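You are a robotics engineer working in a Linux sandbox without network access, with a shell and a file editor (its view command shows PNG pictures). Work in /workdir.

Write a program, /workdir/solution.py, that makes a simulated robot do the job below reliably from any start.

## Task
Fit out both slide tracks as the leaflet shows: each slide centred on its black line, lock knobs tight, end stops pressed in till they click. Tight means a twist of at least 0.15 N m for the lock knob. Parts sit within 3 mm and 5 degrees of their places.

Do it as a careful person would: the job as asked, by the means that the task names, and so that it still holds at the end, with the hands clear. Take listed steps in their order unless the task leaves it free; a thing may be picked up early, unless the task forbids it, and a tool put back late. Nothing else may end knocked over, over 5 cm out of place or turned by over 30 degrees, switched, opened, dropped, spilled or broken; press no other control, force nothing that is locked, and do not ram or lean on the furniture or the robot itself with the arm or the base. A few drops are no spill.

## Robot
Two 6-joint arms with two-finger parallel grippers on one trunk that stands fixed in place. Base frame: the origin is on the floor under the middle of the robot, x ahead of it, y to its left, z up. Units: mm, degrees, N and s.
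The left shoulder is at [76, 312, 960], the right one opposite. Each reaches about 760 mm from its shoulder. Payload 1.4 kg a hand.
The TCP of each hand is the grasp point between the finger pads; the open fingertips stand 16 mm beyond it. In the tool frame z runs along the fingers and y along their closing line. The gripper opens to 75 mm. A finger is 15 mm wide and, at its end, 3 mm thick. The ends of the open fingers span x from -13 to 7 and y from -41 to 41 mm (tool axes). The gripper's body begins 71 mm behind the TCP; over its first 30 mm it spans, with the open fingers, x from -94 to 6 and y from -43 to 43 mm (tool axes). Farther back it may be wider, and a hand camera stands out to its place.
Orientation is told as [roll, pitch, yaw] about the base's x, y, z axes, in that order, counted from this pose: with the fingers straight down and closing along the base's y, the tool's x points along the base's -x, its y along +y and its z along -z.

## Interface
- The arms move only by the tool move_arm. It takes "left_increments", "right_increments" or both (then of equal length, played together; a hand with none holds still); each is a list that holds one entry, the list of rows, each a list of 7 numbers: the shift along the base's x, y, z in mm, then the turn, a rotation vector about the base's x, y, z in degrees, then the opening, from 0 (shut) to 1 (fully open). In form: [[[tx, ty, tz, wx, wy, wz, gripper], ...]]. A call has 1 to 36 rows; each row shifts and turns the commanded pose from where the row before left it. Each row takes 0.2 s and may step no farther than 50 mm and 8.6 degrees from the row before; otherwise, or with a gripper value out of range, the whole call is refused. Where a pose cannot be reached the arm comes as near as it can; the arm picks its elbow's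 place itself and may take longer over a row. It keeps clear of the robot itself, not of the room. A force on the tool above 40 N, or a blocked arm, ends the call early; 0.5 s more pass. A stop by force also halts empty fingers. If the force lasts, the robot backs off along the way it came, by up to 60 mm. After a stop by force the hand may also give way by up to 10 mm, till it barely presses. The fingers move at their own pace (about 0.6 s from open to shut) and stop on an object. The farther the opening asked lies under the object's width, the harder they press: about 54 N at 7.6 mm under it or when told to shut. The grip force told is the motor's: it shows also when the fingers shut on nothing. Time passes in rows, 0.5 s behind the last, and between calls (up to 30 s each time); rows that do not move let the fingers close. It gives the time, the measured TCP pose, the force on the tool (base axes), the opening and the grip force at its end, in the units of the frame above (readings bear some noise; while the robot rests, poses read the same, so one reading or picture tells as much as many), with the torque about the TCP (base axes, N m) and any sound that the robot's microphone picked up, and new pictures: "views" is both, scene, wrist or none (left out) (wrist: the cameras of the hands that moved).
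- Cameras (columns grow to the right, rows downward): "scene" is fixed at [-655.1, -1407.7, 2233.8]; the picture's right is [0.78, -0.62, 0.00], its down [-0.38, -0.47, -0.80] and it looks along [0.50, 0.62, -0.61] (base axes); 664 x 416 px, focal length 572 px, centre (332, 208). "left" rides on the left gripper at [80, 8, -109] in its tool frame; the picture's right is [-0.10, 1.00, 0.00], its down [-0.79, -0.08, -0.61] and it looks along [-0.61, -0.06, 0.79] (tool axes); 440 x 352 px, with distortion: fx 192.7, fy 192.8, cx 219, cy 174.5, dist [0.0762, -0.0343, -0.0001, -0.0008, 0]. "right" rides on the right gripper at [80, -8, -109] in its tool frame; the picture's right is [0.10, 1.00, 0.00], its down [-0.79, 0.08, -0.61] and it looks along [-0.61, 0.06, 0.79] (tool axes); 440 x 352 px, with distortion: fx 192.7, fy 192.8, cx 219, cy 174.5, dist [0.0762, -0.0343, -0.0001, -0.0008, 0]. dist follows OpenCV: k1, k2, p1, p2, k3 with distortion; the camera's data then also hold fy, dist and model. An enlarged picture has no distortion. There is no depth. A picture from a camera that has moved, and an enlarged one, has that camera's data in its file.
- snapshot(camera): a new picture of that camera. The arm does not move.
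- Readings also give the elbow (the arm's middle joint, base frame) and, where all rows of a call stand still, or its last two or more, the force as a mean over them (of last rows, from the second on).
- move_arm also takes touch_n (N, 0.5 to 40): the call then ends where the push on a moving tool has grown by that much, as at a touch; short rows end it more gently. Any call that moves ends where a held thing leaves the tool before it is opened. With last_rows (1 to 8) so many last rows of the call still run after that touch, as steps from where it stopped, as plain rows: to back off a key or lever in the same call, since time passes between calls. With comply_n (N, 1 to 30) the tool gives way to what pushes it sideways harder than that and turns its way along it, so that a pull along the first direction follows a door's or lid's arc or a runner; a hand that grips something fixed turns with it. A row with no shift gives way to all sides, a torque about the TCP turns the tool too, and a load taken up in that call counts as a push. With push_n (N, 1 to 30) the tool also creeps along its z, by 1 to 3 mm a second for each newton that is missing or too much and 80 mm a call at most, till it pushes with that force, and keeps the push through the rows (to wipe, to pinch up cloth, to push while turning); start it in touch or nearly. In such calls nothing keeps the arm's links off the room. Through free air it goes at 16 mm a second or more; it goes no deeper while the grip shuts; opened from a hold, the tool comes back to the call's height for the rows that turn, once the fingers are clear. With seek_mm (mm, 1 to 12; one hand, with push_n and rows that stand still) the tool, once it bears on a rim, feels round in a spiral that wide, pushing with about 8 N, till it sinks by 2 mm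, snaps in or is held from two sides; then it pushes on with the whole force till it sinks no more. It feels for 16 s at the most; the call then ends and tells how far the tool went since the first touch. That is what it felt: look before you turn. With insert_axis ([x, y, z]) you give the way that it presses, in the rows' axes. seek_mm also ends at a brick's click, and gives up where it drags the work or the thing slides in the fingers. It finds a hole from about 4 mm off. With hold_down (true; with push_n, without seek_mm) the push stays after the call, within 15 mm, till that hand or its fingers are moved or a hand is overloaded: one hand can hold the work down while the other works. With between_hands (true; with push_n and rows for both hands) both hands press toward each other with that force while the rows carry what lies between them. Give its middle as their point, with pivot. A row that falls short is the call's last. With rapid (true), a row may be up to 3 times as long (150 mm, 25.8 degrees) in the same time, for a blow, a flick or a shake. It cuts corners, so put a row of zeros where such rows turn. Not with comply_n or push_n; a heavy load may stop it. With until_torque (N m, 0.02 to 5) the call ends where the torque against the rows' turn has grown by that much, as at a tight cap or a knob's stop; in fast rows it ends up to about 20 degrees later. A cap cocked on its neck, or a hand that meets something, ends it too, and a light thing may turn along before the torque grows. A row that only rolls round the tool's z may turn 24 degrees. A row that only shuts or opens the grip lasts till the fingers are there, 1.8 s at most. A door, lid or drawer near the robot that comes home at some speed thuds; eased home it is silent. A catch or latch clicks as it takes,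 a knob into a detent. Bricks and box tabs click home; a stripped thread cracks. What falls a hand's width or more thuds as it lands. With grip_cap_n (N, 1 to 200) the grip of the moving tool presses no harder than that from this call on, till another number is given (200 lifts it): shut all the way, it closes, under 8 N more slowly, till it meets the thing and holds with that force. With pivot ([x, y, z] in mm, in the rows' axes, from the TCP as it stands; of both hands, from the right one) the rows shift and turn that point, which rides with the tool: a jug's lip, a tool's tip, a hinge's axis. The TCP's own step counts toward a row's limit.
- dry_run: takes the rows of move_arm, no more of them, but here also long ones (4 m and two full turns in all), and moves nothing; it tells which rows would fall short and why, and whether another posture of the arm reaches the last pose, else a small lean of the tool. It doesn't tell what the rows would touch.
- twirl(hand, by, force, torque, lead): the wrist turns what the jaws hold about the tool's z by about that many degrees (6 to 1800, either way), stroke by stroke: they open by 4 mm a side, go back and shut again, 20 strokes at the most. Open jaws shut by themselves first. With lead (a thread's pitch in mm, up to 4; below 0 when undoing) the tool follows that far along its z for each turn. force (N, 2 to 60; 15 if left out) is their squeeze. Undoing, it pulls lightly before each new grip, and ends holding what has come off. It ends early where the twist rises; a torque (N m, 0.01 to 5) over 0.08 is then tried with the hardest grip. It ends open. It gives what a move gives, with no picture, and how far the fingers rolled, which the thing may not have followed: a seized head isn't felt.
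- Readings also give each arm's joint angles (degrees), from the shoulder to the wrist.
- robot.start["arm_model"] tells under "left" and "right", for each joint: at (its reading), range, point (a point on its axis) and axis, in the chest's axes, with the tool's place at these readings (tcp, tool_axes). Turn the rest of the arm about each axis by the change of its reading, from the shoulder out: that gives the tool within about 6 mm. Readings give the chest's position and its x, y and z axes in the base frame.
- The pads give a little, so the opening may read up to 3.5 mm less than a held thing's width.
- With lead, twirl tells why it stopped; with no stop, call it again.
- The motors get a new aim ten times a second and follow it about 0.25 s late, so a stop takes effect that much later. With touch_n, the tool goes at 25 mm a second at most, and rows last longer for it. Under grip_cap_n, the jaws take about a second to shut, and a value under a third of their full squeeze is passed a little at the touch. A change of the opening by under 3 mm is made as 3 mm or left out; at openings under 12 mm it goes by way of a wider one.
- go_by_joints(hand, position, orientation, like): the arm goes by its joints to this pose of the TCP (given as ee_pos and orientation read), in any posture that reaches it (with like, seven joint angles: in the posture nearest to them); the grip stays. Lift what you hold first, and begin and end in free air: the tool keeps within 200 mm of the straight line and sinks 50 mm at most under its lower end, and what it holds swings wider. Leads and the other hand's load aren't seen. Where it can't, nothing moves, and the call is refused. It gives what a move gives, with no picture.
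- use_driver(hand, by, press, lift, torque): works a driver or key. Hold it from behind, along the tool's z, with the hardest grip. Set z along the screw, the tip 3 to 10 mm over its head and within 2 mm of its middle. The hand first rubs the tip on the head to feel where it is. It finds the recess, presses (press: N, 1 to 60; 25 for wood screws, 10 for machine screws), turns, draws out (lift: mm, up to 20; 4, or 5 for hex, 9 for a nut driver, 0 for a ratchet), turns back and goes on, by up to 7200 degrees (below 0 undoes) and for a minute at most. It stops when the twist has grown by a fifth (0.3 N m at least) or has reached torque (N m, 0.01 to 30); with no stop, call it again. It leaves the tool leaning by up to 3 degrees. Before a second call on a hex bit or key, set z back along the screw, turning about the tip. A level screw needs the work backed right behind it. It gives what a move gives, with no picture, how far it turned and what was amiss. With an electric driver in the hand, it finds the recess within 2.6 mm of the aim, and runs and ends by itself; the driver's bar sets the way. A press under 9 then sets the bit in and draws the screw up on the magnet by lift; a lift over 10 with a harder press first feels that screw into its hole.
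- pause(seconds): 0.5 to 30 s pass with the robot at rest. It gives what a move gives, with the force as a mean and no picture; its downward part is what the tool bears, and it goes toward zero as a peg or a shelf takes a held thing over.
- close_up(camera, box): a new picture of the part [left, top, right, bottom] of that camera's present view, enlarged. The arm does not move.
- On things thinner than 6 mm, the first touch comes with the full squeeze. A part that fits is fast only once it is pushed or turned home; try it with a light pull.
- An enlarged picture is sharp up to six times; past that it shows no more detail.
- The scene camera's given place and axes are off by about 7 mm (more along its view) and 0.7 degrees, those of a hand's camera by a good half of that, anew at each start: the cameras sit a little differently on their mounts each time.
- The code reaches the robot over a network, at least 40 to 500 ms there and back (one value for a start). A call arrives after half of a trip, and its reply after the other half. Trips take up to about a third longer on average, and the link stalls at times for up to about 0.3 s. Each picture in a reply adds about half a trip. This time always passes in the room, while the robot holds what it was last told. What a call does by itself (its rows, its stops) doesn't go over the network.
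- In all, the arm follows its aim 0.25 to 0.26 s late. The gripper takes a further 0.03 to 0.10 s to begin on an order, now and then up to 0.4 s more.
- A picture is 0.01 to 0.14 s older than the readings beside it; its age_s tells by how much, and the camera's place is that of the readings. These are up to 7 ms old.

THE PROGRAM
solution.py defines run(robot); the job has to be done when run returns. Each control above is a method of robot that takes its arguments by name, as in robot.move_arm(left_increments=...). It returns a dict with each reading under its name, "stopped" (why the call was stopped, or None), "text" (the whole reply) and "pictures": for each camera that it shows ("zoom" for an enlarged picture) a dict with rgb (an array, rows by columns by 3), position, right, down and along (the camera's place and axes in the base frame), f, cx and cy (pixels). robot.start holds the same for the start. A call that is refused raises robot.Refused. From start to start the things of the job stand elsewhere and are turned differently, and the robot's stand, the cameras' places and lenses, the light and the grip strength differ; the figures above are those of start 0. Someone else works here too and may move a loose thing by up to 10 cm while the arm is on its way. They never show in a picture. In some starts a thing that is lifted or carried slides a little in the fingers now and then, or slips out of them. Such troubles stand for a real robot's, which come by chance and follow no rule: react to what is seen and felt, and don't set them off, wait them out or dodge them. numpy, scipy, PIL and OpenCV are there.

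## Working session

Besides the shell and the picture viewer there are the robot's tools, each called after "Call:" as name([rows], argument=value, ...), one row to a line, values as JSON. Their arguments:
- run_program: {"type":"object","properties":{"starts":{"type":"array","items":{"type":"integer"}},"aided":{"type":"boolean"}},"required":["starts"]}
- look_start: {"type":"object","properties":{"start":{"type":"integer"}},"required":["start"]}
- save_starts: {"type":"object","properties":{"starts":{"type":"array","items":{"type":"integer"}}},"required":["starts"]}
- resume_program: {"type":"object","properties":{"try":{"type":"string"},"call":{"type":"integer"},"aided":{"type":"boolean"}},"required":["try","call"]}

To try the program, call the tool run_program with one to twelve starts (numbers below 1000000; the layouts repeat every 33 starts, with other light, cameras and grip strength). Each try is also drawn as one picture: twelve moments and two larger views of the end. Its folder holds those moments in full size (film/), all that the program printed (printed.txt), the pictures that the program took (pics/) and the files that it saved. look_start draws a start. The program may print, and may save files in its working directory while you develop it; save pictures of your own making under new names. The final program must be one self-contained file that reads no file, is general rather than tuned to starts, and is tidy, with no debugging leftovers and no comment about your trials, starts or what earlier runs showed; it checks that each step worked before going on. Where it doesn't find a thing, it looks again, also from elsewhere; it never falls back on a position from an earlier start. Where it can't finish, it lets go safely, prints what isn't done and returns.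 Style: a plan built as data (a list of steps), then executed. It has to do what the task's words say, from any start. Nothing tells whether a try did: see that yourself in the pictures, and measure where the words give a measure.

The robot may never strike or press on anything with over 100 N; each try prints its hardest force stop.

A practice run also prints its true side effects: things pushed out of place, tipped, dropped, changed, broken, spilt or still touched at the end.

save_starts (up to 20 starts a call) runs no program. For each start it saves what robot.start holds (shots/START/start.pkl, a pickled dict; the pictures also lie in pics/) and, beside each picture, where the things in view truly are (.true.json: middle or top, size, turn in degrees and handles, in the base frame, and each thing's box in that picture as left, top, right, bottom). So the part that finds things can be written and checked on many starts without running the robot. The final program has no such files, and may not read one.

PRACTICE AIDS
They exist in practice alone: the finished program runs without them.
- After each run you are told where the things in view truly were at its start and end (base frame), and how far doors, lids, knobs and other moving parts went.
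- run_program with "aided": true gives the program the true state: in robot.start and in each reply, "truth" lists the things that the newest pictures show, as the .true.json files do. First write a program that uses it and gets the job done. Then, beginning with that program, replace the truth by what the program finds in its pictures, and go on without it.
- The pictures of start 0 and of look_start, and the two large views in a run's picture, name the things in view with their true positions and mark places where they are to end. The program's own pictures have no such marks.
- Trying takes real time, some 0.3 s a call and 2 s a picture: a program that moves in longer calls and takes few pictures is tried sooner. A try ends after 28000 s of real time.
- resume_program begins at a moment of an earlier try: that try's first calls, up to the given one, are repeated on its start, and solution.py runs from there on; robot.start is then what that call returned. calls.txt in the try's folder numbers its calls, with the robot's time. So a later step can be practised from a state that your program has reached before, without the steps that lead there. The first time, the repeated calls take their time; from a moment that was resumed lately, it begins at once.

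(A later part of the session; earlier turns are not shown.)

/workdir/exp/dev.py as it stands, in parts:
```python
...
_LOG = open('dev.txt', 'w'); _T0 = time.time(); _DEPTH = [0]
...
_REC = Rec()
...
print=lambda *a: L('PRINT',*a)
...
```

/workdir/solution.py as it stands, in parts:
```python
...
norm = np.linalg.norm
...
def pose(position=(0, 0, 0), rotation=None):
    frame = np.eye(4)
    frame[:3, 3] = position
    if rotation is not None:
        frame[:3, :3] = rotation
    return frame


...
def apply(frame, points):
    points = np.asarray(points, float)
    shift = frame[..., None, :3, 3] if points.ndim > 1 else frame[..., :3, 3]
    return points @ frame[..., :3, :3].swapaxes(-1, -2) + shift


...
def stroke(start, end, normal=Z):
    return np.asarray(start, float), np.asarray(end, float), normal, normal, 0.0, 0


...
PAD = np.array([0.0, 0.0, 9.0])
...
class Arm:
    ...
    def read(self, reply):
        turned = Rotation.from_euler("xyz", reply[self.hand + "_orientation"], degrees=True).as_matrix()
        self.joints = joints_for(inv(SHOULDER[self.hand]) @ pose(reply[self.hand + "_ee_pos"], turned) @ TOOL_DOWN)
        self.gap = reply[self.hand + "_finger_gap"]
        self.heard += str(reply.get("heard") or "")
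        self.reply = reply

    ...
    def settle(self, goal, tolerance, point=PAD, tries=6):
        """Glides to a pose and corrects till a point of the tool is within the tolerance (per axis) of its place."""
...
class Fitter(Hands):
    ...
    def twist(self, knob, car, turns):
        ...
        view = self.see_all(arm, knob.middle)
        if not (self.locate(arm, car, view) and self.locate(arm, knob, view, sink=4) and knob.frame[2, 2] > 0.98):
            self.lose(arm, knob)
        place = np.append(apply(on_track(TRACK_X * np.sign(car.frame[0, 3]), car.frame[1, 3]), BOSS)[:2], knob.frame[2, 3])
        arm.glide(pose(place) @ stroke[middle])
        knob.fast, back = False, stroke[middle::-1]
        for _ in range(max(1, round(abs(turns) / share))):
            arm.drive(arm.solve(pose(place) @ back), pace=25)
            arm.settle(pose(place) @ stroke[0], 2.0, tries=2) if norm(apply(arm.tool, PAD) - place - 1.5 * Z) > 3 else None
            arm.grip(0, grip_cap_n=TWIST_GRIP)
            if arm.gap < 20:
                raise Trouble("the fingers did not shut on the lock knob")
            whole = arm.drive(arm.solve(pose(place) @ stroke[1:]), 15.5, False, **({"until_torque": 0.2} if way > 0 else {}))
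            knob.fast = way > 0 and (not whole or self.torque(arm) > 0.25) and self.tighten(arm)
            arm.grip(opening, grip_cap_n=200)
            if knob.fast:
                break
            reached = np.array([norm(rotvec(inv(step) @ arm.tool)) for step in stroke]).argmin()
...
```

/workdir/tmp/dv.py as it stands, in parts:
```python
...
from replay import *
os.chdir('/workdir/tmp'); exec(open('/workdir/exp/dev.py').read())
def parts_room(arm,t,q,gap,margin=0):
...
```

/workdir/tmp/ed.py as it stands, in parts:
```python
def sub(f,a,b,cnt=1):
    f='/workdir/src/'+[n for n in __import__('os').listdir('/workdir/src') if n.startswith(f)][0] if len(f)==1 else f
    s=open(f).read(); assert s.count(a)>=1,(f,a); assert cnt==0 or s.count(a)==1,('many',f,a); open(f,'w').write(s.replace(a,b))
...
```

```bash
cd /workdir && cat exp/dev.py build.sh tmp/sh.sh tmp/ed.py tmp/pp.py; ls exp tmp runs
```

```text
# ======================= development wrapper =======================
import pickle, time, os, functools, traceback, sys
np.set_printoptions(precision=2, suppress=True, linewidth=220)
_LOG = open('dev.txt', 'w'); _T0 = time.time(); _DEPTH = [0]
def L(*a):
    print(f'{_REC.n:4d} ' + ' ' * _DEPTH[0], *a, file=_LOG, flush=True)
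class Rec:
    def __init__(s): s.n = 0; s.robot = None
    def attach(s, robot):
        s.robot = robot; s.start = robot.start; s.Refused = robot.Refused; s.f = open('calls.pkl', 'wb'); s.truth = robot.start.get('truth')
        s.dump('start', {}, robot.start); return s
    def dump(s, name, kw, rep):
        r = dict(rep)
        if 'pictures' in r: r['pictures'] = {k: {**p, 'rgb': cv2.imencode('.png', np.ascontiguousarray(p['rgb']), [cv2.IMWRITE_PNG_COMPRESSION, 1])[1]} for k, p in r['pictures'].items()}
        pickle.dump((s.n, name, kw, r), s.f); s.f.flush()
    def __getattr__(s, name):
        fn = getattr(s.robot, name)
        def call(**kw):
            try: rep = fn(**kw)
            except s.Refused as e:
                L('REFUSED', name, e); raise
            s.n += 1; s.dump(name, kw, rep); s.truth = rep.get('truth', s.truth)
            odd = {k: v for k, v in rep.items() if 'of its own' not in k and not k.startswith(('left_', 'right_', 'chest', 'left joints', 'right joints')) and k not in ('text', 'time_s', 'pictures', 'truth', 'stops so far') and v is not None}
            if odd: L('>>', name, odd)
            return rep
        return call
_REC = Rec()
def _s(v):
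    if isinstance(v, Fit): return f'Fit({v.score:.2f},{v.count},{_s(v.frame)})'
    if isinstance(v, Part): return f'<{v.kind.name} {_s(v.frame)}>'
    if isinstance(v, Kind): return v.name
    if isinstance(v, Arm): return v.hand
    if isinstance(v, np.ndarray):
        if v.shape == (4, 4): return f'{v[:3, 3].round(1)}{rotvec(v).round(1)}'
        return str(v.round(1)) if v.size <= 8 else f'arr{v.shape}'
    if isinstance(v, (list, tuple)): return '(' + ','.join(_s(x) for x in v[:4]) + (f',..{len(v)}' if len(v) > 4 else '') + ')'
    if isinstance(v, float): return f'{v:.2f}'
    if isinstance(v, (int, str, bool, np.bool_)) or v is None: return str(v)
    return type(v).__name__
def trace(cls, name, enter=False, post=None, args=True):
    fn = getattr(cls, name)
    @functools.wraps(fn)
    def w(self, *a, **k):
        head = name + (' ' + ' '.join(_s(x) for x in a) + ''.join(f' {n}={_s(x)}' for n, x in k.items()) if args else '')
        if enter: L(head + ' {', f'[real {time.time() - _T0:.0f}]')
        _DEPTH[0] += 1
        try: r = fn(self, *a, **k)
        except Exception as e:
            _DEPTH[0] -= 1; L(name, 'RAISED', repr(e)); raise
        _DEPTH[0] -= 1
        L('}' if enter else head, '->', _s(r), post(self, r, *a, **k) if post else '')
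        return r
    setattr(cls, name, w)
def _drive(s, r, path, *a, **k):
    return f"{s.hand[0]} t{s.reply['time_s']} n{len(path)} q{s.joints.round(0)} dq{s.joints - path[-1]} dp{(s.tool[:3, 3] - s.frames(path[-1])[-1][:3, 3]).round(1)} at{s.tool[:3, 3].round(1)} F{s.reply[s.hand + '_contact_force']} gap{s.gap}"
trace(Arm, 'drive', post=_drive, args=False)
trace(Arm, 'grip', post=lambda s, r, *a, **k: f"gap {s.gap} force {s.reply[s.hand + '_finger_force']} at{s.tool[:3, 3].round(1)}")
trace(Arm, 'find_fingers', post=lambda s, r: offset(s.told_mount, s.mount))
trace(Bench, 'note', post=lambda s, r, arm, *a: f'mend at tool {difference(inv(arm.mend) @ arm.tool, arm.tool)}')
trace(Bench, 'see_leaflet', args=False, post=lambda s, r, *a: f'{s.leaflet_merit:.2f} {_s(s.leaflet[1])}')
trace(Bench, 'calibrate', True, post=lambda s, r, arm: f'{arm.errors} deck {_s(inv(s.deck))}')
trace(Bench, 'match', args=False, post=lambda s, r, arm, view, kind, *a, **k: kind.name)
trace(Bench, 'identify'); trace(Bench, 'survey', True)
trace(Hands, 'pick', True); trace(Hands, 'put_down', True); trace(Hands, 'locate', post=lambda s, r, arm, part, *a, **k: _s(part) + _truth(s, part))
trace(Hands, 'see_load', post=lambda s, r, arm, *a: _s(arm.held) + ' -> ' + _s(arm.tool @ arm.held) + _truth(s, Part(arm.load.kind, arm.tool @ arm.held)))
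trace(Hands, 'lose'); trace(Arm, 'settle', args=False)
_plan = plan_carry
def plan_carry(b, part, *a, **k):
    t = time.time(); c = _plan(b, part, *a, **k)
    L('PLAN', _s(part), c.arm.hand, 'w', c.width, 'o', round(c.opening), 'lean', _lean(part.frame @ c.pick), '>', _lean(c.target @ c.grip), 'to', _s(c.target), c.final, f'{time.time() - t:.1f}s')
    return c
def _lean(t): return round(math.degrees(math.acos(np.clip(-t[2, 2], -1, 1))))
_fs = fit_shape
def fit_shape(views, shape, *a, **k):
    f = _fs(views, shape, *a, **k); _LAST[0] = f; return f
_LAST = [None]
_BC={0:(560,0),1:(560,-50),2:(510,100),3:(510,-100),4:(510,-100),8:(510,-100),16:(510,-100),5:(460,-150),6:(510,0),11:(510,0),7:(510,100),9:(510,100),10:(510,100),12:(460,-50),14:(460,100),15:(460,0),17:(460,0),19:(410,-200),13:(460,50),18:(510,-100)}
def _truth(b, part):
    s = f' last {_LAST[0].score:.2f}/{_LAST[0].count}'
    if not _REC.truth: return s
    c = np.array([*_BC[int(os.getcwd().split('start')[-1]) % 33], 752])
    ts = [t for t in _REC.truth if t['name'] in part.kind.name]
    if not ts: return s
    t = min(ts, key=lambda t: norm(np.array(t['centre']) - c - part.middle))
    return s + f" TRUTH d{(part.middle - np.array(t['centre']) + c).round(1)} yaw {t['yaw']} tilt {t['tilt']}"
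class _P(pickle.Pickler):
    def persistent_id(s, o):
        if o is _REC or isinstance(o, Rec): return '_REC'
        if isinstance(o, (Kind, Shape)): return next((n for n, v in globals().items() if v is o), None)
class _U(pickle.Unpickler):
    def persistent_load(s, n): return globals()[n]
    def find_class(s, m, n): return globals()[n] if n in globals() and isinstance(globals()[n], type) else super().find_class(m, n)
def _flat(o): return {k: v for k, v in o.__dict__.items()}
def save(b, note='', **extra):
    ix = lambda lst, o: next((i for i, x in enumerate(lst) if x is o), None)
    arms = [{**_flat(a), 'load': ix(b.parts, a.load), 'reply': {k: v for k, v in a.reply.items() if k != 'pictures'}} for a in b.arms]
    st = {**_flat(b), 'arms': arms, 'parts': [_flat(p) for p in b.parts], 'busy': ix(b.arms, b.busy)}
    with open(f'state_{_REC.n}.pkl', 'wb') as f: _P(f).dump((st, extra))
    L('SAVED', note, f'[real {time.time() - _T0:.0f}]')
def restore(cls, run, n):
    st, extra = _U(open(f'/workdir/runs/{run}/state_{n}.pkl', 'rb')).load(); _REC.n = n
    b = cls.__new__(cls); b.__dict__.update(st); b.parts = [Part(**p) for p in st['parts']]; b.arms = []
    for d in st['arms']:
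        a = Arm.__new__(Arm); a.__dict__.update(d); a.load = None if d['load'] is None else b.parts[d['load']]; b.arms.append(a)
    b.busy = None if st['busy'] is None else b.arms[st['busy']]
    return b, extra
for _n in ('straddle','find_hole','press','insert','twist','tighten','recover','set_aside'): trace(Fitter, _n, True)
trace(Fitter,'plan_twist',post=lambda s,r,*a: f'lean {_lean(r[1][0])}')
trace(Fitter,'torque'); trace(Fitter,'shove')
_co=carry_out
def carry_out(robot,fitter,step):
    L('STEP',step.text,f'[real {time.time() - _T0:.0f}]'); save(fitter,'before step',step=PLAN.index(step)); return _co(robot,fitter,step)
_at=attempt
def attempt(robot,action,*a):
    t=_at(robot,action,*a)
    if t is not None: L('TROUBLE',repr(t))
    return t
print=lambda *a: L('PRINT',*a)
_run=run
def run(robot):
    try: _run(_REC.attach(robot))
    except Exception: L('CRASH',traceback.format_exc())
    L('END',f'[real {time.time() - _T0:.0f}]')
def go_on(robot,runname,n,steps=None):
    _REC.attach(robot); b,ex=restore(Fitter,runname,n)
    try:
        for step in ([PLAN[i] for i in steps] if steps else PLAN[ex['step']:]):
            if not carry_out(_REC,b,step): L('FAILED'); break
        save(b,'end',step=len(PLAN))
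    except Exception: L('CRASH',traceback.format_exc())
    L('END',f'[real {time.time() - _T0:.0f}]')
trace(Fitter, 'push', True); trace(Fitter, 'plan_push', post=lambda s, r, *a: f'lean {_lean(r[1])}')
#!/bin/bash
# build.sh [exp files...] : no args = final program
cd /workdir; cat src/[a-z]_*.py $(for f in "$@"; do echo exp/$f.py; done) > solution.py; python -c "import solution" && wc -l solution.py; rm -rf __pycache__
#!/bin/bash
# sh.sh run from to [grep -v pattern]
awk -v a=${2:-0} -v b=${3:-99999} '{n=$1+0} /^ *[0-9]+ /{cur=n} cur>=a && cur<=b' /workdir/runs/$1/dev.txt | grep -Ev "${4:-NOTHING}|^ +~|^    [a-z]|File .*in w$|match ->" | sed -E 's/ +/ /g; s/\[ /[/g; s/ \]/]/g; s/ dq\[[^]]*\]//; s/-> None//; s/drive -> True/dr/; s/ n[0-9]+ q/ q/' | cut -c1-${W:-170}
def sub(f,a,b,cnt=1):
    f='/workdir/src/'+[n for n in __import__('os').listdir('/workdir/src') if n.startswith(f)][0] if len(f)==1 else f
    s=open(f).read(); assert s.count(a)>=1,(f,a); assert cnt==0 or s.count(a)==1,('many',f,a); open(f,'w').write(s.replace(a,b))
def between(f,a,b,new):
    f='/workdir/src/'+[n for n in __import__('os').listdir('/workdir/src') if n.startswith(f)][0] if len(f)==1 else f
    s=open(f).read(); i=s.index(a); j=s.index(b,i) if b else len(s); open(f,'w').write(s[:i]+new+s[j:])
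import sys; sys.path.insert(0,'/workdir/tmp')
from replay import *
run=sys.argv[1]; c=load(run); lo,hi=(int(sys.argv[4]),int(sys.argv[5])) if len(sys.argv)>5 else (0,99999)
ims=[]
for n,name,k,r in c:
    if name=='close_up' and lo<=n<=hi:
        im=decode(r)['pictures']['zoom']['rgb'][...,::-1].copy(); cv2.putText(im,str(n),(5,25),0,0.9,(0,0,255),2); ims.append(im)
cols=int(sys.argv[2]); sc=float(sys.argv[3]); h=max(i.shape[0] for i in ims); w=max(i.shape[1] for i in ims)
M=np.zeros((h*((len(ims)+cols-1)//cols),w*cols,3),np.uint8)
for j,i in enumerate(ims): M[j//cols*h:j//cols*h+i.shape[0],j%cols*w:j%cols*w+i.shape[1]]=i
cv2.imwrite('/workdir/tmp/p.png',cv2.resize(M,None,fx=sc,fy=sc,interpolation=cv2.INTER_AREA))
exp:
dev.py
e1.py
e2.py
e3.py
e4.py
h.py
k1.py
k2.py
k3.py
k4.py
k5.py
k6.py
p1.py
p2.py
p3.py
p4.py
p5.py
p6.py
r.py
s1.py
s2.py

runs:
002_start1
003_start1
004_start4
005_start2
006_start2
007_start0
007_start1
007_start2
007_start3
007_start4
007_start5
007_start6
007_start7
007_start8
007_start9
008_start1
009_start1
009_start12
009_start4
010_start1
010_start12
010_start4
011_start1
012_start1
013_start1
014_start1
015_start1
016_start1
017_start1
018_start1
019_start1
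020_start1
021_start1
022_start1
023_start1
024_start1
025_start1

tmp:
a.png
b.png
board.pkl
cal.py
cal2.pkl
dev.txt
dist.py
dv.py
ed.py
fb2.py
fb3.pkl
fb3.py
fing.pkl
fitboard.py
fitfing.py
fitparts.py
fl.py
k1.py
lg.py
lib.py
lib2.py
m.py
mont.py
o.txt
off.py
p.png
pp.py
r1.py
r2.py
r3.py
replay.py
scenes0.png
scenes9.png
sh.sh
t.py
t1.py
t2.py
t3.py
top.py
truth.pkl
```

Call:
run_program(starts=[1,4,12], aided=true)

```text
start 1: the program crashed; ended at 0 s after 0 calls; force stops 0; side effects: none; picture: runs/026_start1/film.png
truly, at the start (base frame, mm): snap slide middle [353.0, -298.0, 752.0], turned -95.0 degrees; hinge car middle [391.0, -221.0, 762.0], turned 42.0 degrees; eye slide middle [528.0, -456.0, 760.0], turned -33.0 degrees; snap slide middle [414.0, -460.0, 752.0], turned -140.0 degrees; hinge car middle [405.0, -379.0, 762.0], turned 22.0 degrees; eye slide middle [636.0, -348.0, 760.0], turned -76.0 degrees; lock knob middle [637.0, 364.0, 752.0], turned 74.0 degrees; lock knob middle [693.0, 260.0, 752.0], turned 75.0 degrees; end stop middle [422.0, 96.0, 751.0], turned 139.0 degrees; end stop middle [490.0, 256.0, 751.0], turned -148.0 degrees; end stop middle [548.0, 230.0, 751.0], turned 146.0 degrees; end stop middle [558.0, 335.0, 751.0], turned -123.0 degrees
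truly, at the end (base frame, mm): snap slide middle [353.0, -298.0, 752.0], turned -95.0 degrees; hinge car middle [391.0, -221.0, 762.0], turned 42.0 degrees; eye slide middle [528.0, -456.0, 760.0], turned -33.0 degrees; snap slide middle [414.0, -460.0, 752.0], turned -140.0 degrees; hinge car middle [405.0, -379.0, 762.0], turned 22.0 degrees; eye slide middle [636.0, -348.0, 760.0], turned -76.0 degrees; lock knob middle [637.0, 364.0, 752.0], turned 74.0 degrees; lock knob middle [693.0, 260.0, 752.0], turned 75.0 degrees; end stop middle [422.0, 96.0, 751.0], turned 139.0 degrees; end stop middle [490.0, 256.0, 751.0], turned -148.0 degrees; end stop middle [548.0, 230.0, 751.0], turned 146.0 degrees; end stop middle [558.0, 335.0, 751.0], turned -123.0 degrees
Traceback (most recent call last):
  File "solution.py", line 2017, in run
    try: _run(_REC.attach(robot))
         ~~~~^^^^^^^^^^^^^^^^^^^^
  File "solution.py", line 1889, in run
    if not carry_out(robot, fitter, step):
           ~~~~~~~~~^^^^^^^^^^^^^^^^^^^^^
  File "solution.py", line 2008, in carry_out
    L('STEP',step.text,f'[real {time.time() - _T0:.0f}]'); save(fitter,'before step',step=PLAN.index(step)); return _co(robot,fitter,step)
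    ~^^^^^^^^^^^^^^^^^^^^^^^^^^^^^^^^^^^^^^^^^^^^^^^^^^^^
  File "solution.py", line 1902, in L
    print(f'{_REC.n:4d} ' + ' ' * _DEPTH[0], *a, file=_LOG, flush=True)
    ~~~~~^^^^^^^^^^^^^^^^^^^^^^^^^^^^^^^^^^^^^^^^^^^^^^^^^^^^^^^^^^^^^^
TypeError: <lambda>() got an unexpected keyword argument 'file'

During handling of the above exception, another exception occurred:

Traceback (most recent call last):
  File "solution.py", line 2018, in run
    except Exception: L('CRASH',traceback.format_exc())
                      ~^^^^^^^^^^^^^^^^^^^^^^^^^^^^^^^^
  File "solution.py", line 1902, in L
    print(f'{_REC.n:4d} ' + ' ' * _DEPTH[0], *a, file=_LOG, flush=True)
    ~~~~~^^^^^^^^^^^^^^^^^^^^^^^^^^^^^^^^^^^^^^^^^^^^^^^^^^^^^^^^^^^^^^
TypeError: <lambda>() got an unexpected keyword argument 'file'

start 4: the program crashed; ended at 0 s after 0 calls; force stops 0; side effects: none; picture: runs/026_start4/film.png
truly, at the start (base frame, mm): snap slide middle [323.0, -35.0, 752.0], turned -44.0 degrees; hinge car middle [339.0, -272.0, 762.0], turned -174.0 degrees; eye slide middle [606.0, -450.0, 760.0], turned 168.0 degrees; snap slide middle [348.0, -336.0, 752.0], turned 28.0 degrees; hinge car middle [618.0, -546.0, 762.0], turned -138.0 degrees; eye slide middle [723.0, -411.0, 760.0], turned 26.0 degrees; lock knob middle [466.0, 205.0, 752.0], turned -147.0 degrees; lock knob middle [619.0, 100.0, 750.0], turned -101.0 degrees; end stop middle [353.0, 142.0, 751.0], turned -90.0 degrees; end stop middle [368.0, 326.0, 751.0], turned -170.0 degrees; end stop middle [525.0, 225.0, 751.0], turned -111.0 degrees; end stop middle [500.0, 321.0, 751.0], turned -123.0 degrees
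truly, at the end (base frame, mm): snap slide middle [323.0, -35.0, 752.0], turned -44.0 degrees; hinge car middle [339.0, -272.0, 762.0], turned -174.0 degrees; eye slide middle [606.0, -450.0, 760.0], turned 168.0 degrees; snap slide middle [348.0, -336.0, 752.0], turned 28.0 degrees; hinge car middle [618.0, -546.0, 762.0], turned -138.0 degrees; eye slide middle [723.0, -411.0, 760.0], turned 26.0 degrees; lock knob middle [466.0, 205.0, 752.0], turned -147.0 degrees; lock knob middle [619.0, 100.0, 750.0], turned -101.0 degrees; end stop middle [353.0, 142.0, 751.0], turned -90.0 degrees; end stop middle [368.0, 326.0, 751.0], turned -170.0 degrees; end stop middle [525.0, 225.0, 751.0], turned -111.0 degrees; end stop middle [500.0, 321.0, 751.0], turned -123.0 degrees
Traceback (most recent call last):
  File "solution.py", line 2017, in run
    try: _run(_REC.attach(robot))
         ~~~~^^^^^^^^^^^^^^^^^^^^
  File "solution.py", line 1889, in run
    if not carry_out(robot, fitter, step):
           ~~~~~~~~~^^^^^^^^^^^^^^^^^^^^^
  File "solution.py", line 2008, in carry_out
    L('STEP',step.text,f'[real {time.time() - _T0:.0f}]'); save(fitter,'before step',step=PLAN.index(step)); return _co(robot,fitter,step)
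    ~^^^^^^^^^^^^^^^^^^^^^^^^^^^^^^^^^^^^^^^^^^^^^^^^^^^^
  File "solution.py", line 1902, in L
    print(f'{_REC.n:4d} ' + ' ' * _DEPTH[0], *a, file=_LOG, flush=True)
    ~~~~~^^^^^^^^^^^^^^^^^^^^^^^^^^^^^^^^^^^^^^^^^^^^^^^^^^^^^^^^^^^^^^
TypeError: <lambda>() got an unexpected keyword argument 'file'

During handling of the above exception, another exception occurred:

Traceback (most recent call last):
  File "solution.py", line 2018, in run
    except Exception: L('CRASH',traceback.format_exc())
                      ~^^^^^^^^^^^^^^^^^^^^^^^^^^^^^^^^
  File "solution.py", line 1902, in L
    print(f'{_REC.n:4d} ' + ' ' * _DEPTH[0], *a, file=_LOG, flush=True)
    ~~~~~^^^^^^^^^^^^^^^^^^^^^^^^^^^^^^^^^^^^^^^^^^^^^^^^^^^^^^^^^^^^^^
TypeError: <lambda>() got an unexpected keyword argument 'file'

start 12: the program crashed; ended at 0 s after 0 calls; force stops 0; side effects: none; picture: runs/026_start12/film.png
truly, at the start (base frame, mm): snap slide middle [462.0, -490.0, 752.0], turned -88.0 degrees; hinge car middle [573.0, -433.0, 762.0], turned 137.0 degrees; eye slide middle [285.0, -465.0, 760.0], turned 62.0 degrees; snap slide middle [301.0, -269.0, 752.0], turned -101.0 degrees; hinge car middle [370.0, -474.0, 762.0], turned 126.0 degrees; eye slide middle [370.0, -348.0, 760.0], turned 7.0 degrees; lock knob middle [607.0, 370.0, 752.0], turned 13.0 degrees; lock knob middle [500.0, 242.0, 753.0], turned -4.0 degrees; end stop middle [262.0, 299.0, 751.0], turned -10.0 degrees; end stop middle [359.0, 274.0, 751.0], turned 138.0 degrees; end stop middle [435.0, 243.0, 751.0], turned -124.0 degrees; end stop middle [479.0, 331.0, 751.0], turned -108.0 degrees; hood bow middle [440.0, -579.0, 836.0], turned 0.0 degrees; slide track leaflet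 middle [684.0, -11.0, 873.0], turned -94.0 degrees
truly, at the end (base frame, mm): snap slide middle [462.0, -490.0, 752.0], turned -88.0 degrees; hinge car middle [573.0, -433.0, 762.0], turned 137.0 degrees; eye slide middle [285.0, -465.0, 760.0], turned 62.0 degrees; snap slide middle [301.0, -269.0, 752.0], turned -101.0 degrees; hinge car middle [370.0, -474.0, 762.0], turned 126.0 degrees; eye slide middle [370.0, -348.0, 760.0], turned 7.0 degrees; lock knob middle [607.0, 370.0, 752.0], turned 13.0 degrees; lock knob middle [500.0, 242.0, 753.0], turned -4.0 degrees; end stop middle [262.0, 299.0, 751.0], turned -10.0 degrees; end stop middle [359.0, 274.0, 751.0], turned 138.0 degrees; end stop middle [435.0, 243.0, 751.0], turned -124.0 degrees; end stop middle [479.0, 331.0, 751.0], turned -108.0 degrees; hood bow middle [440.0, -579.0, 836.0], turned 0.0 degrees; slide track leaflet middle [684.0, -11.0, 873.0], turned -94.0 degrees
Traceback (most recent call last):
  File "solution.py", line 2017, in run
    try: _run(_REC.attach(robot))
         ~~~~^^^^^^^^^^^^^^^^^^^^
  File "solution.py", line 1889, in run
    if not carry_out(robot, fitter, step):
           ~~~~~~~~~^^^^^^^^^^^^^^^^^^^^^
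  File "solution.py", line 2008, in carry_out
    L('STEP',step.text,f'[real {time.time() - _T0:.0f}]'); save(fitter,'before step',step=PLAN.index(step)); return _co(robot,fitter,step)
    ~^^^^^^^^^^^^^^^^^^^^^^^^^^^^^^^^^^^^^^^^^^^^^^^^^^^^
  File "solution.py", line 1902, in L
    print(f'{_REC.n:4d} ' + ' ' * _DEPTH[0], *a, file=_LOG, flush=True)
    ~~~~~^^^^^^^^^^^^^^^^^^^^^^^^^^^^^^^^^^^^^^^^^^^^^^^^^^^^^^^^^^^^^^
TypeError: <lambda>() got an unexpected keyword argument 'file'

During handling of the above exception, another exception occurred:

Traceback (most recent call last):
  File "solution.py", line 2018, in run
    except Exception: L('CRASH',traceback.format_exc())
                      ~^^^^^^^^^^^^^^^^^^^^^^^^^^^^^^^^
  File "solution.py", line 1902, in L
    print(f'{_REC.n:4d} ' + ' ' * _DEPTH[0], *a, file=_LOG, flush=True)
    ~~~~~^^^^^^^^^^^^^^^^^^^^^^^^^^^^^^^^^^^^^^^^^^^^^^^^^^^^^^^^^^^^^^
TypeError: <lambda>() got an unexpected keyword argument 'file'
```

```bash
cd /workdir && python - <<'E'
exec(open('/workdir/tmp/ed.py').read())
sub('/workdir/exp/dev.py',"    print(f'{_REC.n:4d} ' + ' ' * _DEPTH[0], *a, file=_LOG, flush=True)","    _LOG.write(f'{_REC.n:4d} ' + ' ' * _DEPTH[0] + ' ' + ' '.join(str(x) for x in a) + '\\n'); _LOG.flush()")
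sub('h',"""            arm.settle(pose(place) @ stroke[0], 2.0, tries=2) if norm(apply(arm.tool, PAD) - place - 1.5 * Z) > 3 else None
""","""            if norm(apply(arm.tool, PAD) - place - 1.5 * Z) > 3:
                arm.settle(pose(place) @ stroke[0], 2.0, tries=2)
""")
E
cat tmp/replay.py tmp/dv.py; ./build.sh dev; python -m pyflakes solution.py 2>&1 | head
```

```text
import pickle, cv2, numpy as np
def load(run):
    out=[]
    with open(f'/workdir/runs/{run}/calls.pkl','rb') as f:
        while True:
            try: out.append(pickle.load(f))
            except Exception: break
    return out
def decode(rep):
    r=dict(rep)
    if 'pictures' in r: r['pictures']={k:{**p,'rgb':cv2.imdecode(p['rgb'],cv2.IMREAD_UNCHANGED)} for k,p in r['pictures'].items()}
    return r
class End(Exception): pass
class Fake:
    class Refused(Exception): pass
    def __init__(s,run,upto=10**9):
        s.calls=load(run); s.start=decode(s.calls[0][3]); s.i=0; s.upto=upto
    def __getattr__(s,name):
        def call(**kw):
            s.i+=1
            if s.i>=len(s.calls) or s.i>s.upto: raise End()
            n,nm,k,r=s.calls[s.i]
            assert nm==name,(s.i,nm,name)
            return decode(r)
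        return call
def pics(run,ns,out,cols=3,scale=1):
    c=load(run); ims=[]
    for n in ns:
        r=decode(c[n][3])
        for k,p in r.get('pictures',{}).items():
            im=p['rgb'][...,::-1].copy(); cv2.putText(im,str(n),(5,20),0,0.7,(0,0,255),2); ims.append(im)
    h=max(i.shape[0] for i in ims); w=max(i.shape[1] for i in ims)
    M=np.zeros((h*((len(ims)+cols-1)//cols),w*cols,3),np.uint8)
    for j,i in enumerate(ims): M[j//cols*h:j//cols*h+i.shape[0],j%cols*w:j%cols*w+i.shape[1]]=i
    cv2.imwrite(out,cv2.resize(M,None,fx=scale,fy=scale,interpolation=cv2.INTER_AREA))
if __name__=='__main__':
    import sys
    pics(sys.argv[1],[int(a) for a in sys.argv[4:]],'/workdir/tmp/p.png',int(sys.argv[2]),float(sys.argv[3]))
exec(open('/workdir/tmp/lib2.py').read())
from replay import *
os.chdir('/workdir/tmp'); exec(open('/workdir/exp/dev.py').read())
def parts_room(arm,t,q,gap,margin=0):
    out=[]; oh=Terrain.headroom
    def h(s,p,r,m=0):
        v=oh(s,p,r,m); out.append(round(float(v.min()))); return v
    Terrain.headroom=h; arm.headroom(t,np.atleast_2d(q),gap,margin=margin); Terrain.headroom=oh; return out
2029 solution.py
python3.13: No module named pyflakes
```

Call:
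run_program(starts=[1,12], aided=true)

```text
start 1: the program ran to its end; ended at 1039 s after 453 calls; force stops 16, the hardest at 42 N; side effects: none; picture: runs/027_start1/film.png
truly, at the start (base frame, mm): snap slide middle [353.0, -298.0, 752.0], turned -95.0 degrees; hinge car middle [391.0, -221.0, 762.0], turned 42.0 degrees; eye slide middle [528.0, -456.0, 760.0], turned -33.0 degrees; snap slide middle [414.0, -460.0, 752.0], turned -140.0 degrees; hinge car middle [405.0, -379.0, 762.0], turned 22.0 degrees; eye slide middle [636.0, -348.0, 760.0], turned -76.0 degrees; lock knob middle [637.0, 364.0, 752.0], turned 74.0 degrees; lock knob middle [693.0, 260.0, 752.0], turned 75.0 degrees; end stop middle [422.0, 96.0, 751.0], turned 139.0 degrees; end stop middle [490.0, 256.0, 751.0], turned -148.0 degrees; end stop middle [548.0, 230.0, 751.0], turned 146.0 degrees; end stop middle [558.0, 335.0, 751.0], turned -123.0 degrees
truly, at the end (base frame, mm): hinge car middle [607.0, -86.0, 774.0], turned -90.0 degrees; eye slide middle [528.0, -456.0, 760.0], turned -33.0 degrees; hinge car middle [405.0, -379.0, 762.0], turned 22.0 degrees; eye slide middle [636.0, -348.0, 760.0], turned -76.0 degrees; lock knob middle [637.0, 364.0, 752.0], turned 74.0 degrees; lock knob middle [693.0, 260.0, 752.0], turned 75.0 degrees; end stop middle [512.0, 78.0, 764.0], turned -90.0 degrees; end stop middle [490.0, 256.0, 751.0], turned -148.0 degrees; end stop middle [558.0, 335.0, 751.0], turned -123.0 degrees; hood bow middle [540.0, -579.0, 836.0], turned 0.0 degrees; hood bow middle [540.0, -651.0, 836.0], turned 0.0 degrees; thumb nut middle [378.0, -800.0, 750.0], turned -90.0 degrees

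start 12: the program ran to its end; ended at 2822 s after 1559 calls; force stops 0; side effects: none; picture: runs/027_start12/film.png
truly, at the start (base frame, mm): snap slide middle [462.0, -490.0, 752.0], turned -88.0 degrees; hinge car middle [573.0, -433.0, 762.0], turned 137.0 degrees; eye slide middle [285.0, -465.0, 760.0], turned 62.0 degrees; snap slide middle [301.0, -269.0, 752.0], turned -101.0 degrees; hinge car middle [370.0, -474.0, 762.0], turned 126.0 degrees; eye slide middle [370.0, -348.0, 760.0], turned 7.0 degrees; lock knob middle [607.0, 370.0, 752.0], turned 13.0 degrees; lock knob middle [500.0, 242.0, 753.0], turned -4.0 degrees; end stop middle [262.0, 299.0, 751.0], turned -10.0 degrees; end stop middle [359.0, 274.0, 751.0], turned 138.0 degrees; end stop middle [435.0, 243.0, 751.0], turned -124.0 degrees; end stop middle [479.0, 331.0, 751.0], turned -108.0 degrees; hood bow middle [440.0, -579.0, 836.0], turned 0.0 degrees; slide track leaflet middle [684.0, -11.0, 873.0], turned -94.0 degrees
truly, at the end (base frame, mm): snap slide middle [413.0, 26.0, 764.0], turned 90.0 degrees; hinge car middle [508.0, -48.0, 774.0], turned -91.0 degrees; eye slide middle [412.0, -125.0, 772.0], turned -90.0 degrees; snap slide middle [509.0, 26.0, 764.0], turned 90.0 degrees; hinge car middle [412.0, -50.0, 774.0], turned -90.0 degrees; eye slide middle [509.0, -124.0, 772.0], turned -90.0 degrees; lock knob middle [412.0, -69.0, 798.0], turned 113.0 degrees; lock knob middle [508.0, -67.0, 792.0], turned 67.0 degrees; end stop middle [262.0, 299.0, 751.0], turned -10.0 degrees; end stop middle [412.0, 78.0, 764.0], turned 90.0 degrees; end stop middle [508.0, 78.0, 764.0], turned -90.0 degrees; end stop middle [479.0, 331.0, 751.0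], turned -108.0 degrees; hood bow middle [440.0, -579.0, 836.0], turned 0.0 degrees; hood bow middle [440.0, -651.0, 836.0], turned 0.0 degrees; thumb nut middle [278.0, -800.0, 750.0], turned -90.0 degrees; teak pad middle [440.0, -720.0, 750.0], turned -90.0 degrees
```

```bash
cd /workdir; for r in 027_start1 027_start12; do echo == $r; grep -E "STEP|TROUBLE|CRASH|END|>>|REFUSED" runs/$r/dev.txt | sed -E 's/ +/ /g' | cut -c1-150 | awk '{k=$0; sub(/^ *[0-9]+ /,"",k); if(k!=p) print; p=k}' | head -60; done
```

```text
== 027_start1
 0 STEP find the board and the parts [real 0]
 83 STEP press an end stop into the lettered end of the port track [real 215]
 119 >> move_arm {'heard': 'snap'}
 120 STEP press an end stop into the lettered end of the starboard track [real 296]
 149 >> move_arm {'heard': 'snap'}
 150 STEP slide a snap slide onto the port track [real 355]
 187 TROUBLE Trouble('the snap slide is caught on its way')
 200 >> move_arm {'stopped': 'stopped in row 13 (right hand): the force on the tool passed its limit at 40 N (the readings are from after the stop); t
 201 TROUBLE Trouble('the right arm was stopped on its way: stopped in row 13 (right hand): the force on the tool passed its limit at 40 N (the readin
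 203 >> move_arm {'stopped': 'stopped in row 9 (right hand): the held thing left the tool; the commanded pose is now the measured one', 'stopped in ro
 204 TROUBLE Trouble('the right arm was stopped on its way: stopped in row 9 (right hand): the held thing left the tool; the commanded pose is now the
 236 STEP slide a snap slide onto the starboard track [real 522]
 271 STEP slide a hinge car onto the port track [real 590]
 283 TROUBLE Replan('the hinge car was not where it had been')
 342 TROUBLE Replan('the hinge car is not in line with its track')
 350 >> move_arm {'stopped': 'stopped in row 10 (right hand): the force on the tool passed its limit at 40 N (the readings are from after the stop); t
 351 TROUBLE Trouble('the right arm was stopped on its way: stopped in row 10 (right hand): the force on the tool passed its limit at 40 N (the readin
 353 >> move_arm {'stopped': 'stopped in row 10 (right hand): the force on the tool passed its limit at 40 N (the readings are from after the stop); t
 354 TROUBLE Trouble('the right arm was stopped on its way: stopped in row 10 (right hand): the force on the tool passed its limit at 40 N (the readin
 362 >> move_arm {'stopped': 'stopped in row 9 (right hand): the force on the tool passed its limit at 40 N (the readings are from after the stop); th
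 363 TROUBLE Trouble('the right arm was stopped on its way: stopped in row 9 (right hand): the force on the tool passed its limit at 40 N (the reading
 365 >> move_arm {'stopped': 'stopped in row 8 (right hand): the force on the tool passed its limit at 40 N (the readings are from after the stop); th
 366 TROUBLE Trouble('the right arm was stopped on its way: stopped in row 8 (right hand): the force on the tool passed its limit at 40 N (the reading
 374 >> move_arm {'stopped': 'stopped in row 9 (right hand): the force on the tool passed its limit at 41 N (the readings are from after the stop); th
 375 TROUBLE Trouble('the right arm was stopped on its way: stopped in row 9 (right hand): the force on the tool passed its limit at 41 N (the reading
 377 >> move_arm {'stopped': 'stopped in row 8 (right hand): the force on the tool passed its limit at 40 N (the readings are from after the stop); th
 378 TROUBLE Trouble('the right arm was stopped on its way: stopped in row 8 (right hand): the force on the tool passed its limit at 40 N (the reading
 388 >> move_arm {'stopped': 'stopped in row 9 (right hand): the force on the tool passed its limit at 42 N (the readings are from after the stop); th
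 389 TROUBLE Trouble('the right arm was stopped on its way: stopped in row 9 (right hand): the force on the tool passed its limit at 42 N (the reading
 391 >> move_arm {'stopped': 'stopped in row 9 (right hand): the force on the tool passed its limit at 40 N (the readings are from after the stop); th
 392 TROUBLE Trouble('the right arm was stopped on its way: stopped in row 9 (right hand): the force on the tool passed its limit at 40 N (the reading
 400 >> move_arm {'stopped': 'stopped in row 9 (right hand): the force on the tool passed its limit at 42 N (the readings are from after the stop); th
 401 TROUBLE Trouble('the right arm was stopped on its way: stopped in row 9 (right hand): the force on the tool passed its limit at 42 N (the reading
 403 >> move_arm {'stopped': 'stopped in row 8 (right hand): the force on the tool passed its limit at 42 N (the readings are from after the stop); th
 404 TROUBLE Trouble('the right arm was stopped on its way: stopped in row 8 (right hand): the force on the tool passed its limit at 42 N (the reading
 412 >> move_arm {'stopped': 'stopped in row 9 (right hand): the force on the tool passed its limit at 42 N (the readings are from after the stop); th
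 413 TROUBLE Trouble('the right arm was stopped on its way: stopped in row 9 (right hand): the force on the tool passed its limit at 42 N (the reading
 415 >> move_arm {'stopped': 'stopped in row 9 (right hand): the force on the tool passed its limit at 40 N (the readings are from after the stop); th
 416 TROUBLE Trouble('the right arm was stopped on its way: stopped in row 9 (right hand): the force on the tool passed its limit at 40 N (the reading
 425 >> move_arm {'stopped': 'stopped in row 9 (right hand): the force on the tool passed its limit at 40 N (the readings are from after the stop); th
 426 TROUBLE Trouble('the right arm was stopped on its way: stopped in row 9 (right hand): the force on the tool passed its limit at 40 N (the reading
 428 >> move_arm {'stopped': 'stopped in row 9 (right hand): the force on the tool passed its limit at 40 N (the readings are from after the stop); th
 429 TROUBLE Trouble('the right arm was stopped on its way: stopped in row 9 (right hand): the force on the tool passed its limit at 40 N (the reading
 437 >> move_arm {'stopped': 'stopped in row 9 (right hand): the force on the tool passed its limit at 40 N (the readings are from after the stop); th
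 438 TROUBLE Trouble('the right arm was stopped on its way: stopped in row 9 (right hand): the force on the tool passed its limit at 40 N (the reading
 440 >> move_arm {'stopped': 'stopped in row 9 (right hand): the held thing left the tool; the commanded pose is now the measured one', 'stopped in ro
 441 TROUBLE Trouble('the right arm was stopped on its way: stopped in row 9 (right hand): the held thing left the tool; the commanded pose is now the
 452 TROUBLE Replan('the hinge car was not where it had been')
 453 END [real 1035]
== 027_start12
 0 STEP find the board and the parts [real 0]
 100 STEP press an end stop into the lettered end of the port track [real 229]
 135 >> move_arm {'heard': 'snap'}
 136 STEP press an end stop into the lettered end of the starboard track [real 301]
 168 >> move_arm {'heard': 'snap'}
 169 STEP slide a snap slide onto the port track [real 361]
 206 STEP slide a snap slide onto the starboard track [real 426]
 247 STEP slide a hinge car onto the port track [real 504]
 298 STEP slide a hinge car onto the starboard track [real 598]
 346 STEP slide the red eye slide onto the port track [real 687]
 382 STEP slide the green eye slide onto the starboard track [real 744]
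 416 STEP screw a lock knob tight in the port hinge car [real 800]
 591 >> move_arm {'stopped': 'stopped in row 15 (right hand): the torque grew by the amount asked; the commanded pose is now the measured one', 'stopp
 598 STEP screw a lock knob tight in the starboard hinge car [real 1225]
 641 TROUBLE Replan('the lock knob does not stand in its boss')
 645 TROUBLE Replan('the lock knob was not where it had been')
 883 TROUBLE Trouble('no lock knob is to be seen')
1160 TROUBLE Replan('the lock knob was not where it had been')
1266 TROUBLE Trouble('no lock knob is to be seen')
1559 END [real 3061]
```

```bash
cd /workdir && W=190 bash tmp/sh.sh 027_start1 168 204 "note|settle"
```

```text
 168 dr r t389.2 q[8. 64. 45. 52. 3. 5.] dp[-1. -0.5 -3.9] at[41.1 -181.9 62.6] F[-1.0, -0.5, -1.2] gap45.1
 170 locate right <snap slide [46.6 -181.4 0.6][0. -0. 90.1]> View -> True <snap slide [46.7 -181.1 0.4][0. -0. 90.]> last 0.86/234 TRUTH d[-0.3 -0.1 0.9] yaw -90.0 tilt 0
 170 }  
 170 push <snap slide [46.7 -181.1 0.4][0. -0. 90.]> 48.00 75 () { [real 391]
 170 plan_push <snap slide [46.7 -181.1 0.4][0. -0. 90.]> 48.00 75 () -> (right,[-0. -7.1 29.5][-95.8 95.8 47.3],75.00) lean 53
 171 dr r t395.2 q[9. 42. 100. -12. 7. 4.] dp[0.7 -0.1 1.1] at[41.6 -181.2 66.6] F[3.9, 0.4, -1.6] gap40.0
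 173 locate right <snap slide [46.7 -181.1 0.4][0. -0. 90.]> View sink=2.00 -> True <snap slide [47.8 -181. -0.1][-0. -0. 89.5]> last 0.87/225 TRUTH d[0.8 -0. 0.4] yaw -90.0 tilt 0
 174 dr r t399.8 q[9. 45. 101. -17. 7. 4.] dp[-1. 0.6 -0.7] at[39.8 -180.4 42.8] F[0.9, -0.3, 0.7] gap40.0
 175 dr r t401.6 q[9. 47. 101. -19. 7. 4.] dp[-0.9 -0.9 -1.] at[39.9 -181.9 28.5] F[-1.6, -0.8, 1.2] gap40.0
 176 dr r t404.2 q[12. 48. 100. -18. 10. 6.] dp[-1.7 -1.6 -1.6] at[39.1 -155.4 27.9] F[-2.6, -1.7, 2.0] gap40.0
 176 shove right [-0. -7.1 29.5][-95.8 95.8 47.3] 48.00 -153.80 6.00 -> True 
 177 dr r t406.6 q[15. 49. 98. -16. 14. 7.] dp[-1.9 -14.7 -2.6] at[39. -144.5 26.9] F[-4.7, -3.7, 2.7] gap39.8
 177 shove right [-0. -7.1 29.5][-95.8 95.8 47.3] 48.00 -129.80 6.00 -> True 
 178 dr r t410.1 q[16. 49. 96. -13. 19. 8.] dp[-2.8 -35.8 -1.8] at[38.1 -141.6 27.7] F[-5.8, -5.4, 4.6] gap39.3
 179 dr r t414.0 q[16. 50. 95. -12. 19. 8.] dp[-5.7 -35.7 -1.6] at[39.2 -141.5 27.9] F[-9.4, -6.5, 6.3] gap39.3
 180 dr r t418.2 q[16. 49. 97. -15. 20. 8.] dp[1.3 -35.7 -1.1] at[38.2 -141.5 28.4] F[1.3, -5.2, 2.1] gap39.3
 181 dr r t422.0 q[17. 49. 96. -14. 20. 8.] dp[-2.6 -35.6 -1.7] at[38.3 -141.4 27.8] F[-5.7, -6.8, 3.5] gap39.3
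 181 shove right [-0. -7.1 29.5][-95.8 95.8 47.3] 48.00 -105.80 6.00 -> False 
 183 locate right <snap slide [48. -146.5 0.][0. 0. -90.]> View -> True <snap slide [48.8 -150. 0.1][-0. 0. -92.1]> last 0.88/162 TRUTH d[1.8 0. 0.6] yaw -92.0 tilt 0
 184 dr r t426.4 q[13. 48. 100. -18. 10. 6.] dp[-0.3 1.3 -0.9] at[40.5 -148.7 28.6] F[3.8, 1.1, -1.0] gap40.0
 185 dr r t428.6 q[13. 42. 100. -12. 10. 6.] dp[-1.8 0. -1.8] at[38.7 -148.7 71.8] F[-0.8, 0.8, -1.7] gap40.0
 187 locate right <snap slide [48.8 -150. 0.1][-0. 0. -92.1]> View sink=2.00 -> True <snap slide [47.6 -150. 0.][-0. 0. -91.2]> last 0.86/227 TRUTH d[0.6 -0. 0.5] yaw -91.0 tilt 0
 187 } -> False 
 187 TROUBLE Trouble('the snap slide is caught on its way')
 187 PRINT Trouble with 'slide a snap slide onto the port track': the snap slide is caught on its way
 187 recover { [real 423]
 188 grip 48.00 grip_cap_n=200 -> True gap 48.1 force 0.0 at[37.5 -147. 71.1]
 189 dr r t434.5 q[13. 36. 98. -4. 10. 6.] dp[-1.7 -0.5 -1.5] at[35.8 -147.4 114.6] F[-0.5, -1.2, -1.4] gap48.1
 189 }  
 189 PLAN <snap slide [47.6 -150. 0.][-0. 0. -91.2]> right w 34 o 52 lean 53 > 53 to [-80. -270. -12.][0. 0. 180.] False 2.4s
 189 pick <snap slide [47.6 -150. 0.][-0. 0. -91.2]> Carry { [real 428]
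 190 dr r t441.0 q[-1. 66. 49. 51. -51. -71.] dp[-0.9 -0.5 -2.8] at[45.1 -157.5 59.7] F[-8.6, 1.8, 0.1] gap52.0
 191 locate right <snap slide [47.6 -150. 0.][-0. 0. -91.2]> -> True <snap slide [47.8 -149.8 -0.5][-0. 0. -90.7]> last 0.81/312 TRUTH d[0.8 0.2 0.] yaw -91.0 tilt 0
 192 dr r t443.9 q[-1. 68. 49. 48. -51. -72.] dp[4.3 -0.3 3.] at[50.5 -157.1 42.] F[-3.5, 0.5, -0.1] gap52.0
 193 dr r t446.0 q[-1. 70. 51. 45. -51. -73.] dp[-3.2 0.6 -2.3] at[43. -156.2 14.7] F[-2.7, 0.3, 1.9] gap52.0
 194 dr r t447.7 q[-1. 71. 50. 46. -51. -72.] dp[-2.5 0.3 -2.4] at[43.7 -156.5 14.6] F[-5.4, 0.6, 2.6] gap52.0
 195 dr r t449.3 q[-1. 71. 49. 46. -51. -72.] dp[0.3 0.7 -1.5] at[46.5 -156.2 15.5] F[-3.0, 1.0, 1.9] gap52.0
 196 dr r t451.0 q[-1. 71. 48. 47. -51. -72.] dp[2.6 1. 3.9] at[48.8 -155.8 20.9] F[4.3, -0.1, -1.9] gap52.0
 197 grip 0 -> True gap 34.3 force 54.2 at[45. -156.6 21.8]
 198 dr r t455.3 q[-0. 71. 47. 51. -49. -75.] dp[-1.1 -0.1 -42.] at[43.9 -156.7 24.8] F[5.2, 2.9, -11.3] gap33.8
 199 see_load right -> True [12.8 -0.3 18.8][159.3 -2.5 -81.9] -> [45.7 -150. 3.][-3.5 -3.9 -98.9] last 0.62/235 TRUTH d[-0.3 0. 1.4] yaw -98.0 tilt 4
 199 }  
 199 put_down right [-80. -270. -12.][0. 0. 180.] { [real 447]
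 200 >> move_arm {'stopped': 'stopped in row 13 (right hand): the force on the tool passed its limit at 40 N (the readings are from after the stop); the commanded pose is now the measured on
 201 drive -> False r t462.3 q[3. 55. 77. 20. -36. -64.] dp[128.9 115.1 -12.5] at[41. -154.3 26.9] F[1.4, -0.9, 2.3] gap35.4
 201 put_down RAISED Trouble('the right arm was stopped on its way: stopped in row 13 (right hand): the force on the tool passed its limit at 40 N (the readings are from after the stop); the
 201 TROUBLE Trouble('the right arm was stopped on its way: stopped in row 13 (right hand): the force on the tool passed its limit at 40 N (the readings are from after the stop); the command
 201 PRINT Trouble with 'slide a snap slide onto the port track': the right arm was stopped on its way: stopped in row 13 (right hand): the force on the tool passed its limit at 40 N (the re
 201 recover { [real 455]
 202 dr r t464.5 q[4. 55. 76. 23. -34. -66.] dp[-0.3 0.3 -41.2] at[40.7 -154.1 30.7] F[8.9, 3.2, -15.9] gap34.7
 202 set_aside right { [real 458]
 202 put_down right [0. -270. -12.][0. 0. 180.] { [real 458]
 203 >> move_arm {'stopped': 'stopped in row 9 (right hand): the held thing left the tool; the commanded pose is now the measured one', 'stopped in row 9 (right hand)': 'the held thing left 
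 204 drive -> False r t468.8 q[2. 45. 86. 13. -24. -47.] dp[49.7 75.1 32.3] at[41.8 -194.4 71.7] F[0.5, 0.1, -0.3] gap0.0
 204 put_down RAISED Trouble('the right arm was stopped on its way: stopped in row 9 (right hand): the held thing left the tool; the commanded pose is now the measured one')
 204 set_aside RAISED Trouble('the right arm was stopped on its way: stopped in row 9 (right hand): the held thing left the tool; the commanded pose is now the measured one')
 204 recover RAISED Trouble('the right arm was stopped on its way: stopped in row 9 (right hand): the held thing left the tool; the commanded pose is now the measured one')
 204 TROUBLE Trouble('the right arm was stopped on its way: stopped in row 9 (right hand): the held thing left the tool; the commanded pose is now the measured one')
 204 push <snap slide [47.8 -149.8 -0.5][-0. 0. -90.7]> 48.00 75 () { [real 462]
 204 plan_push <snap slide [47.8 -149.8 -0.5][-0. 0. -90.7]> 48.00 75 () -> (right,[-0. -7.1 29.5][-95.8 95.8 47.3],75.00) lean 53
```

```bash
cd /workdir && python tmp/pp.py 027_start1 4 0.55 170 200
```

```text
(no output)
```

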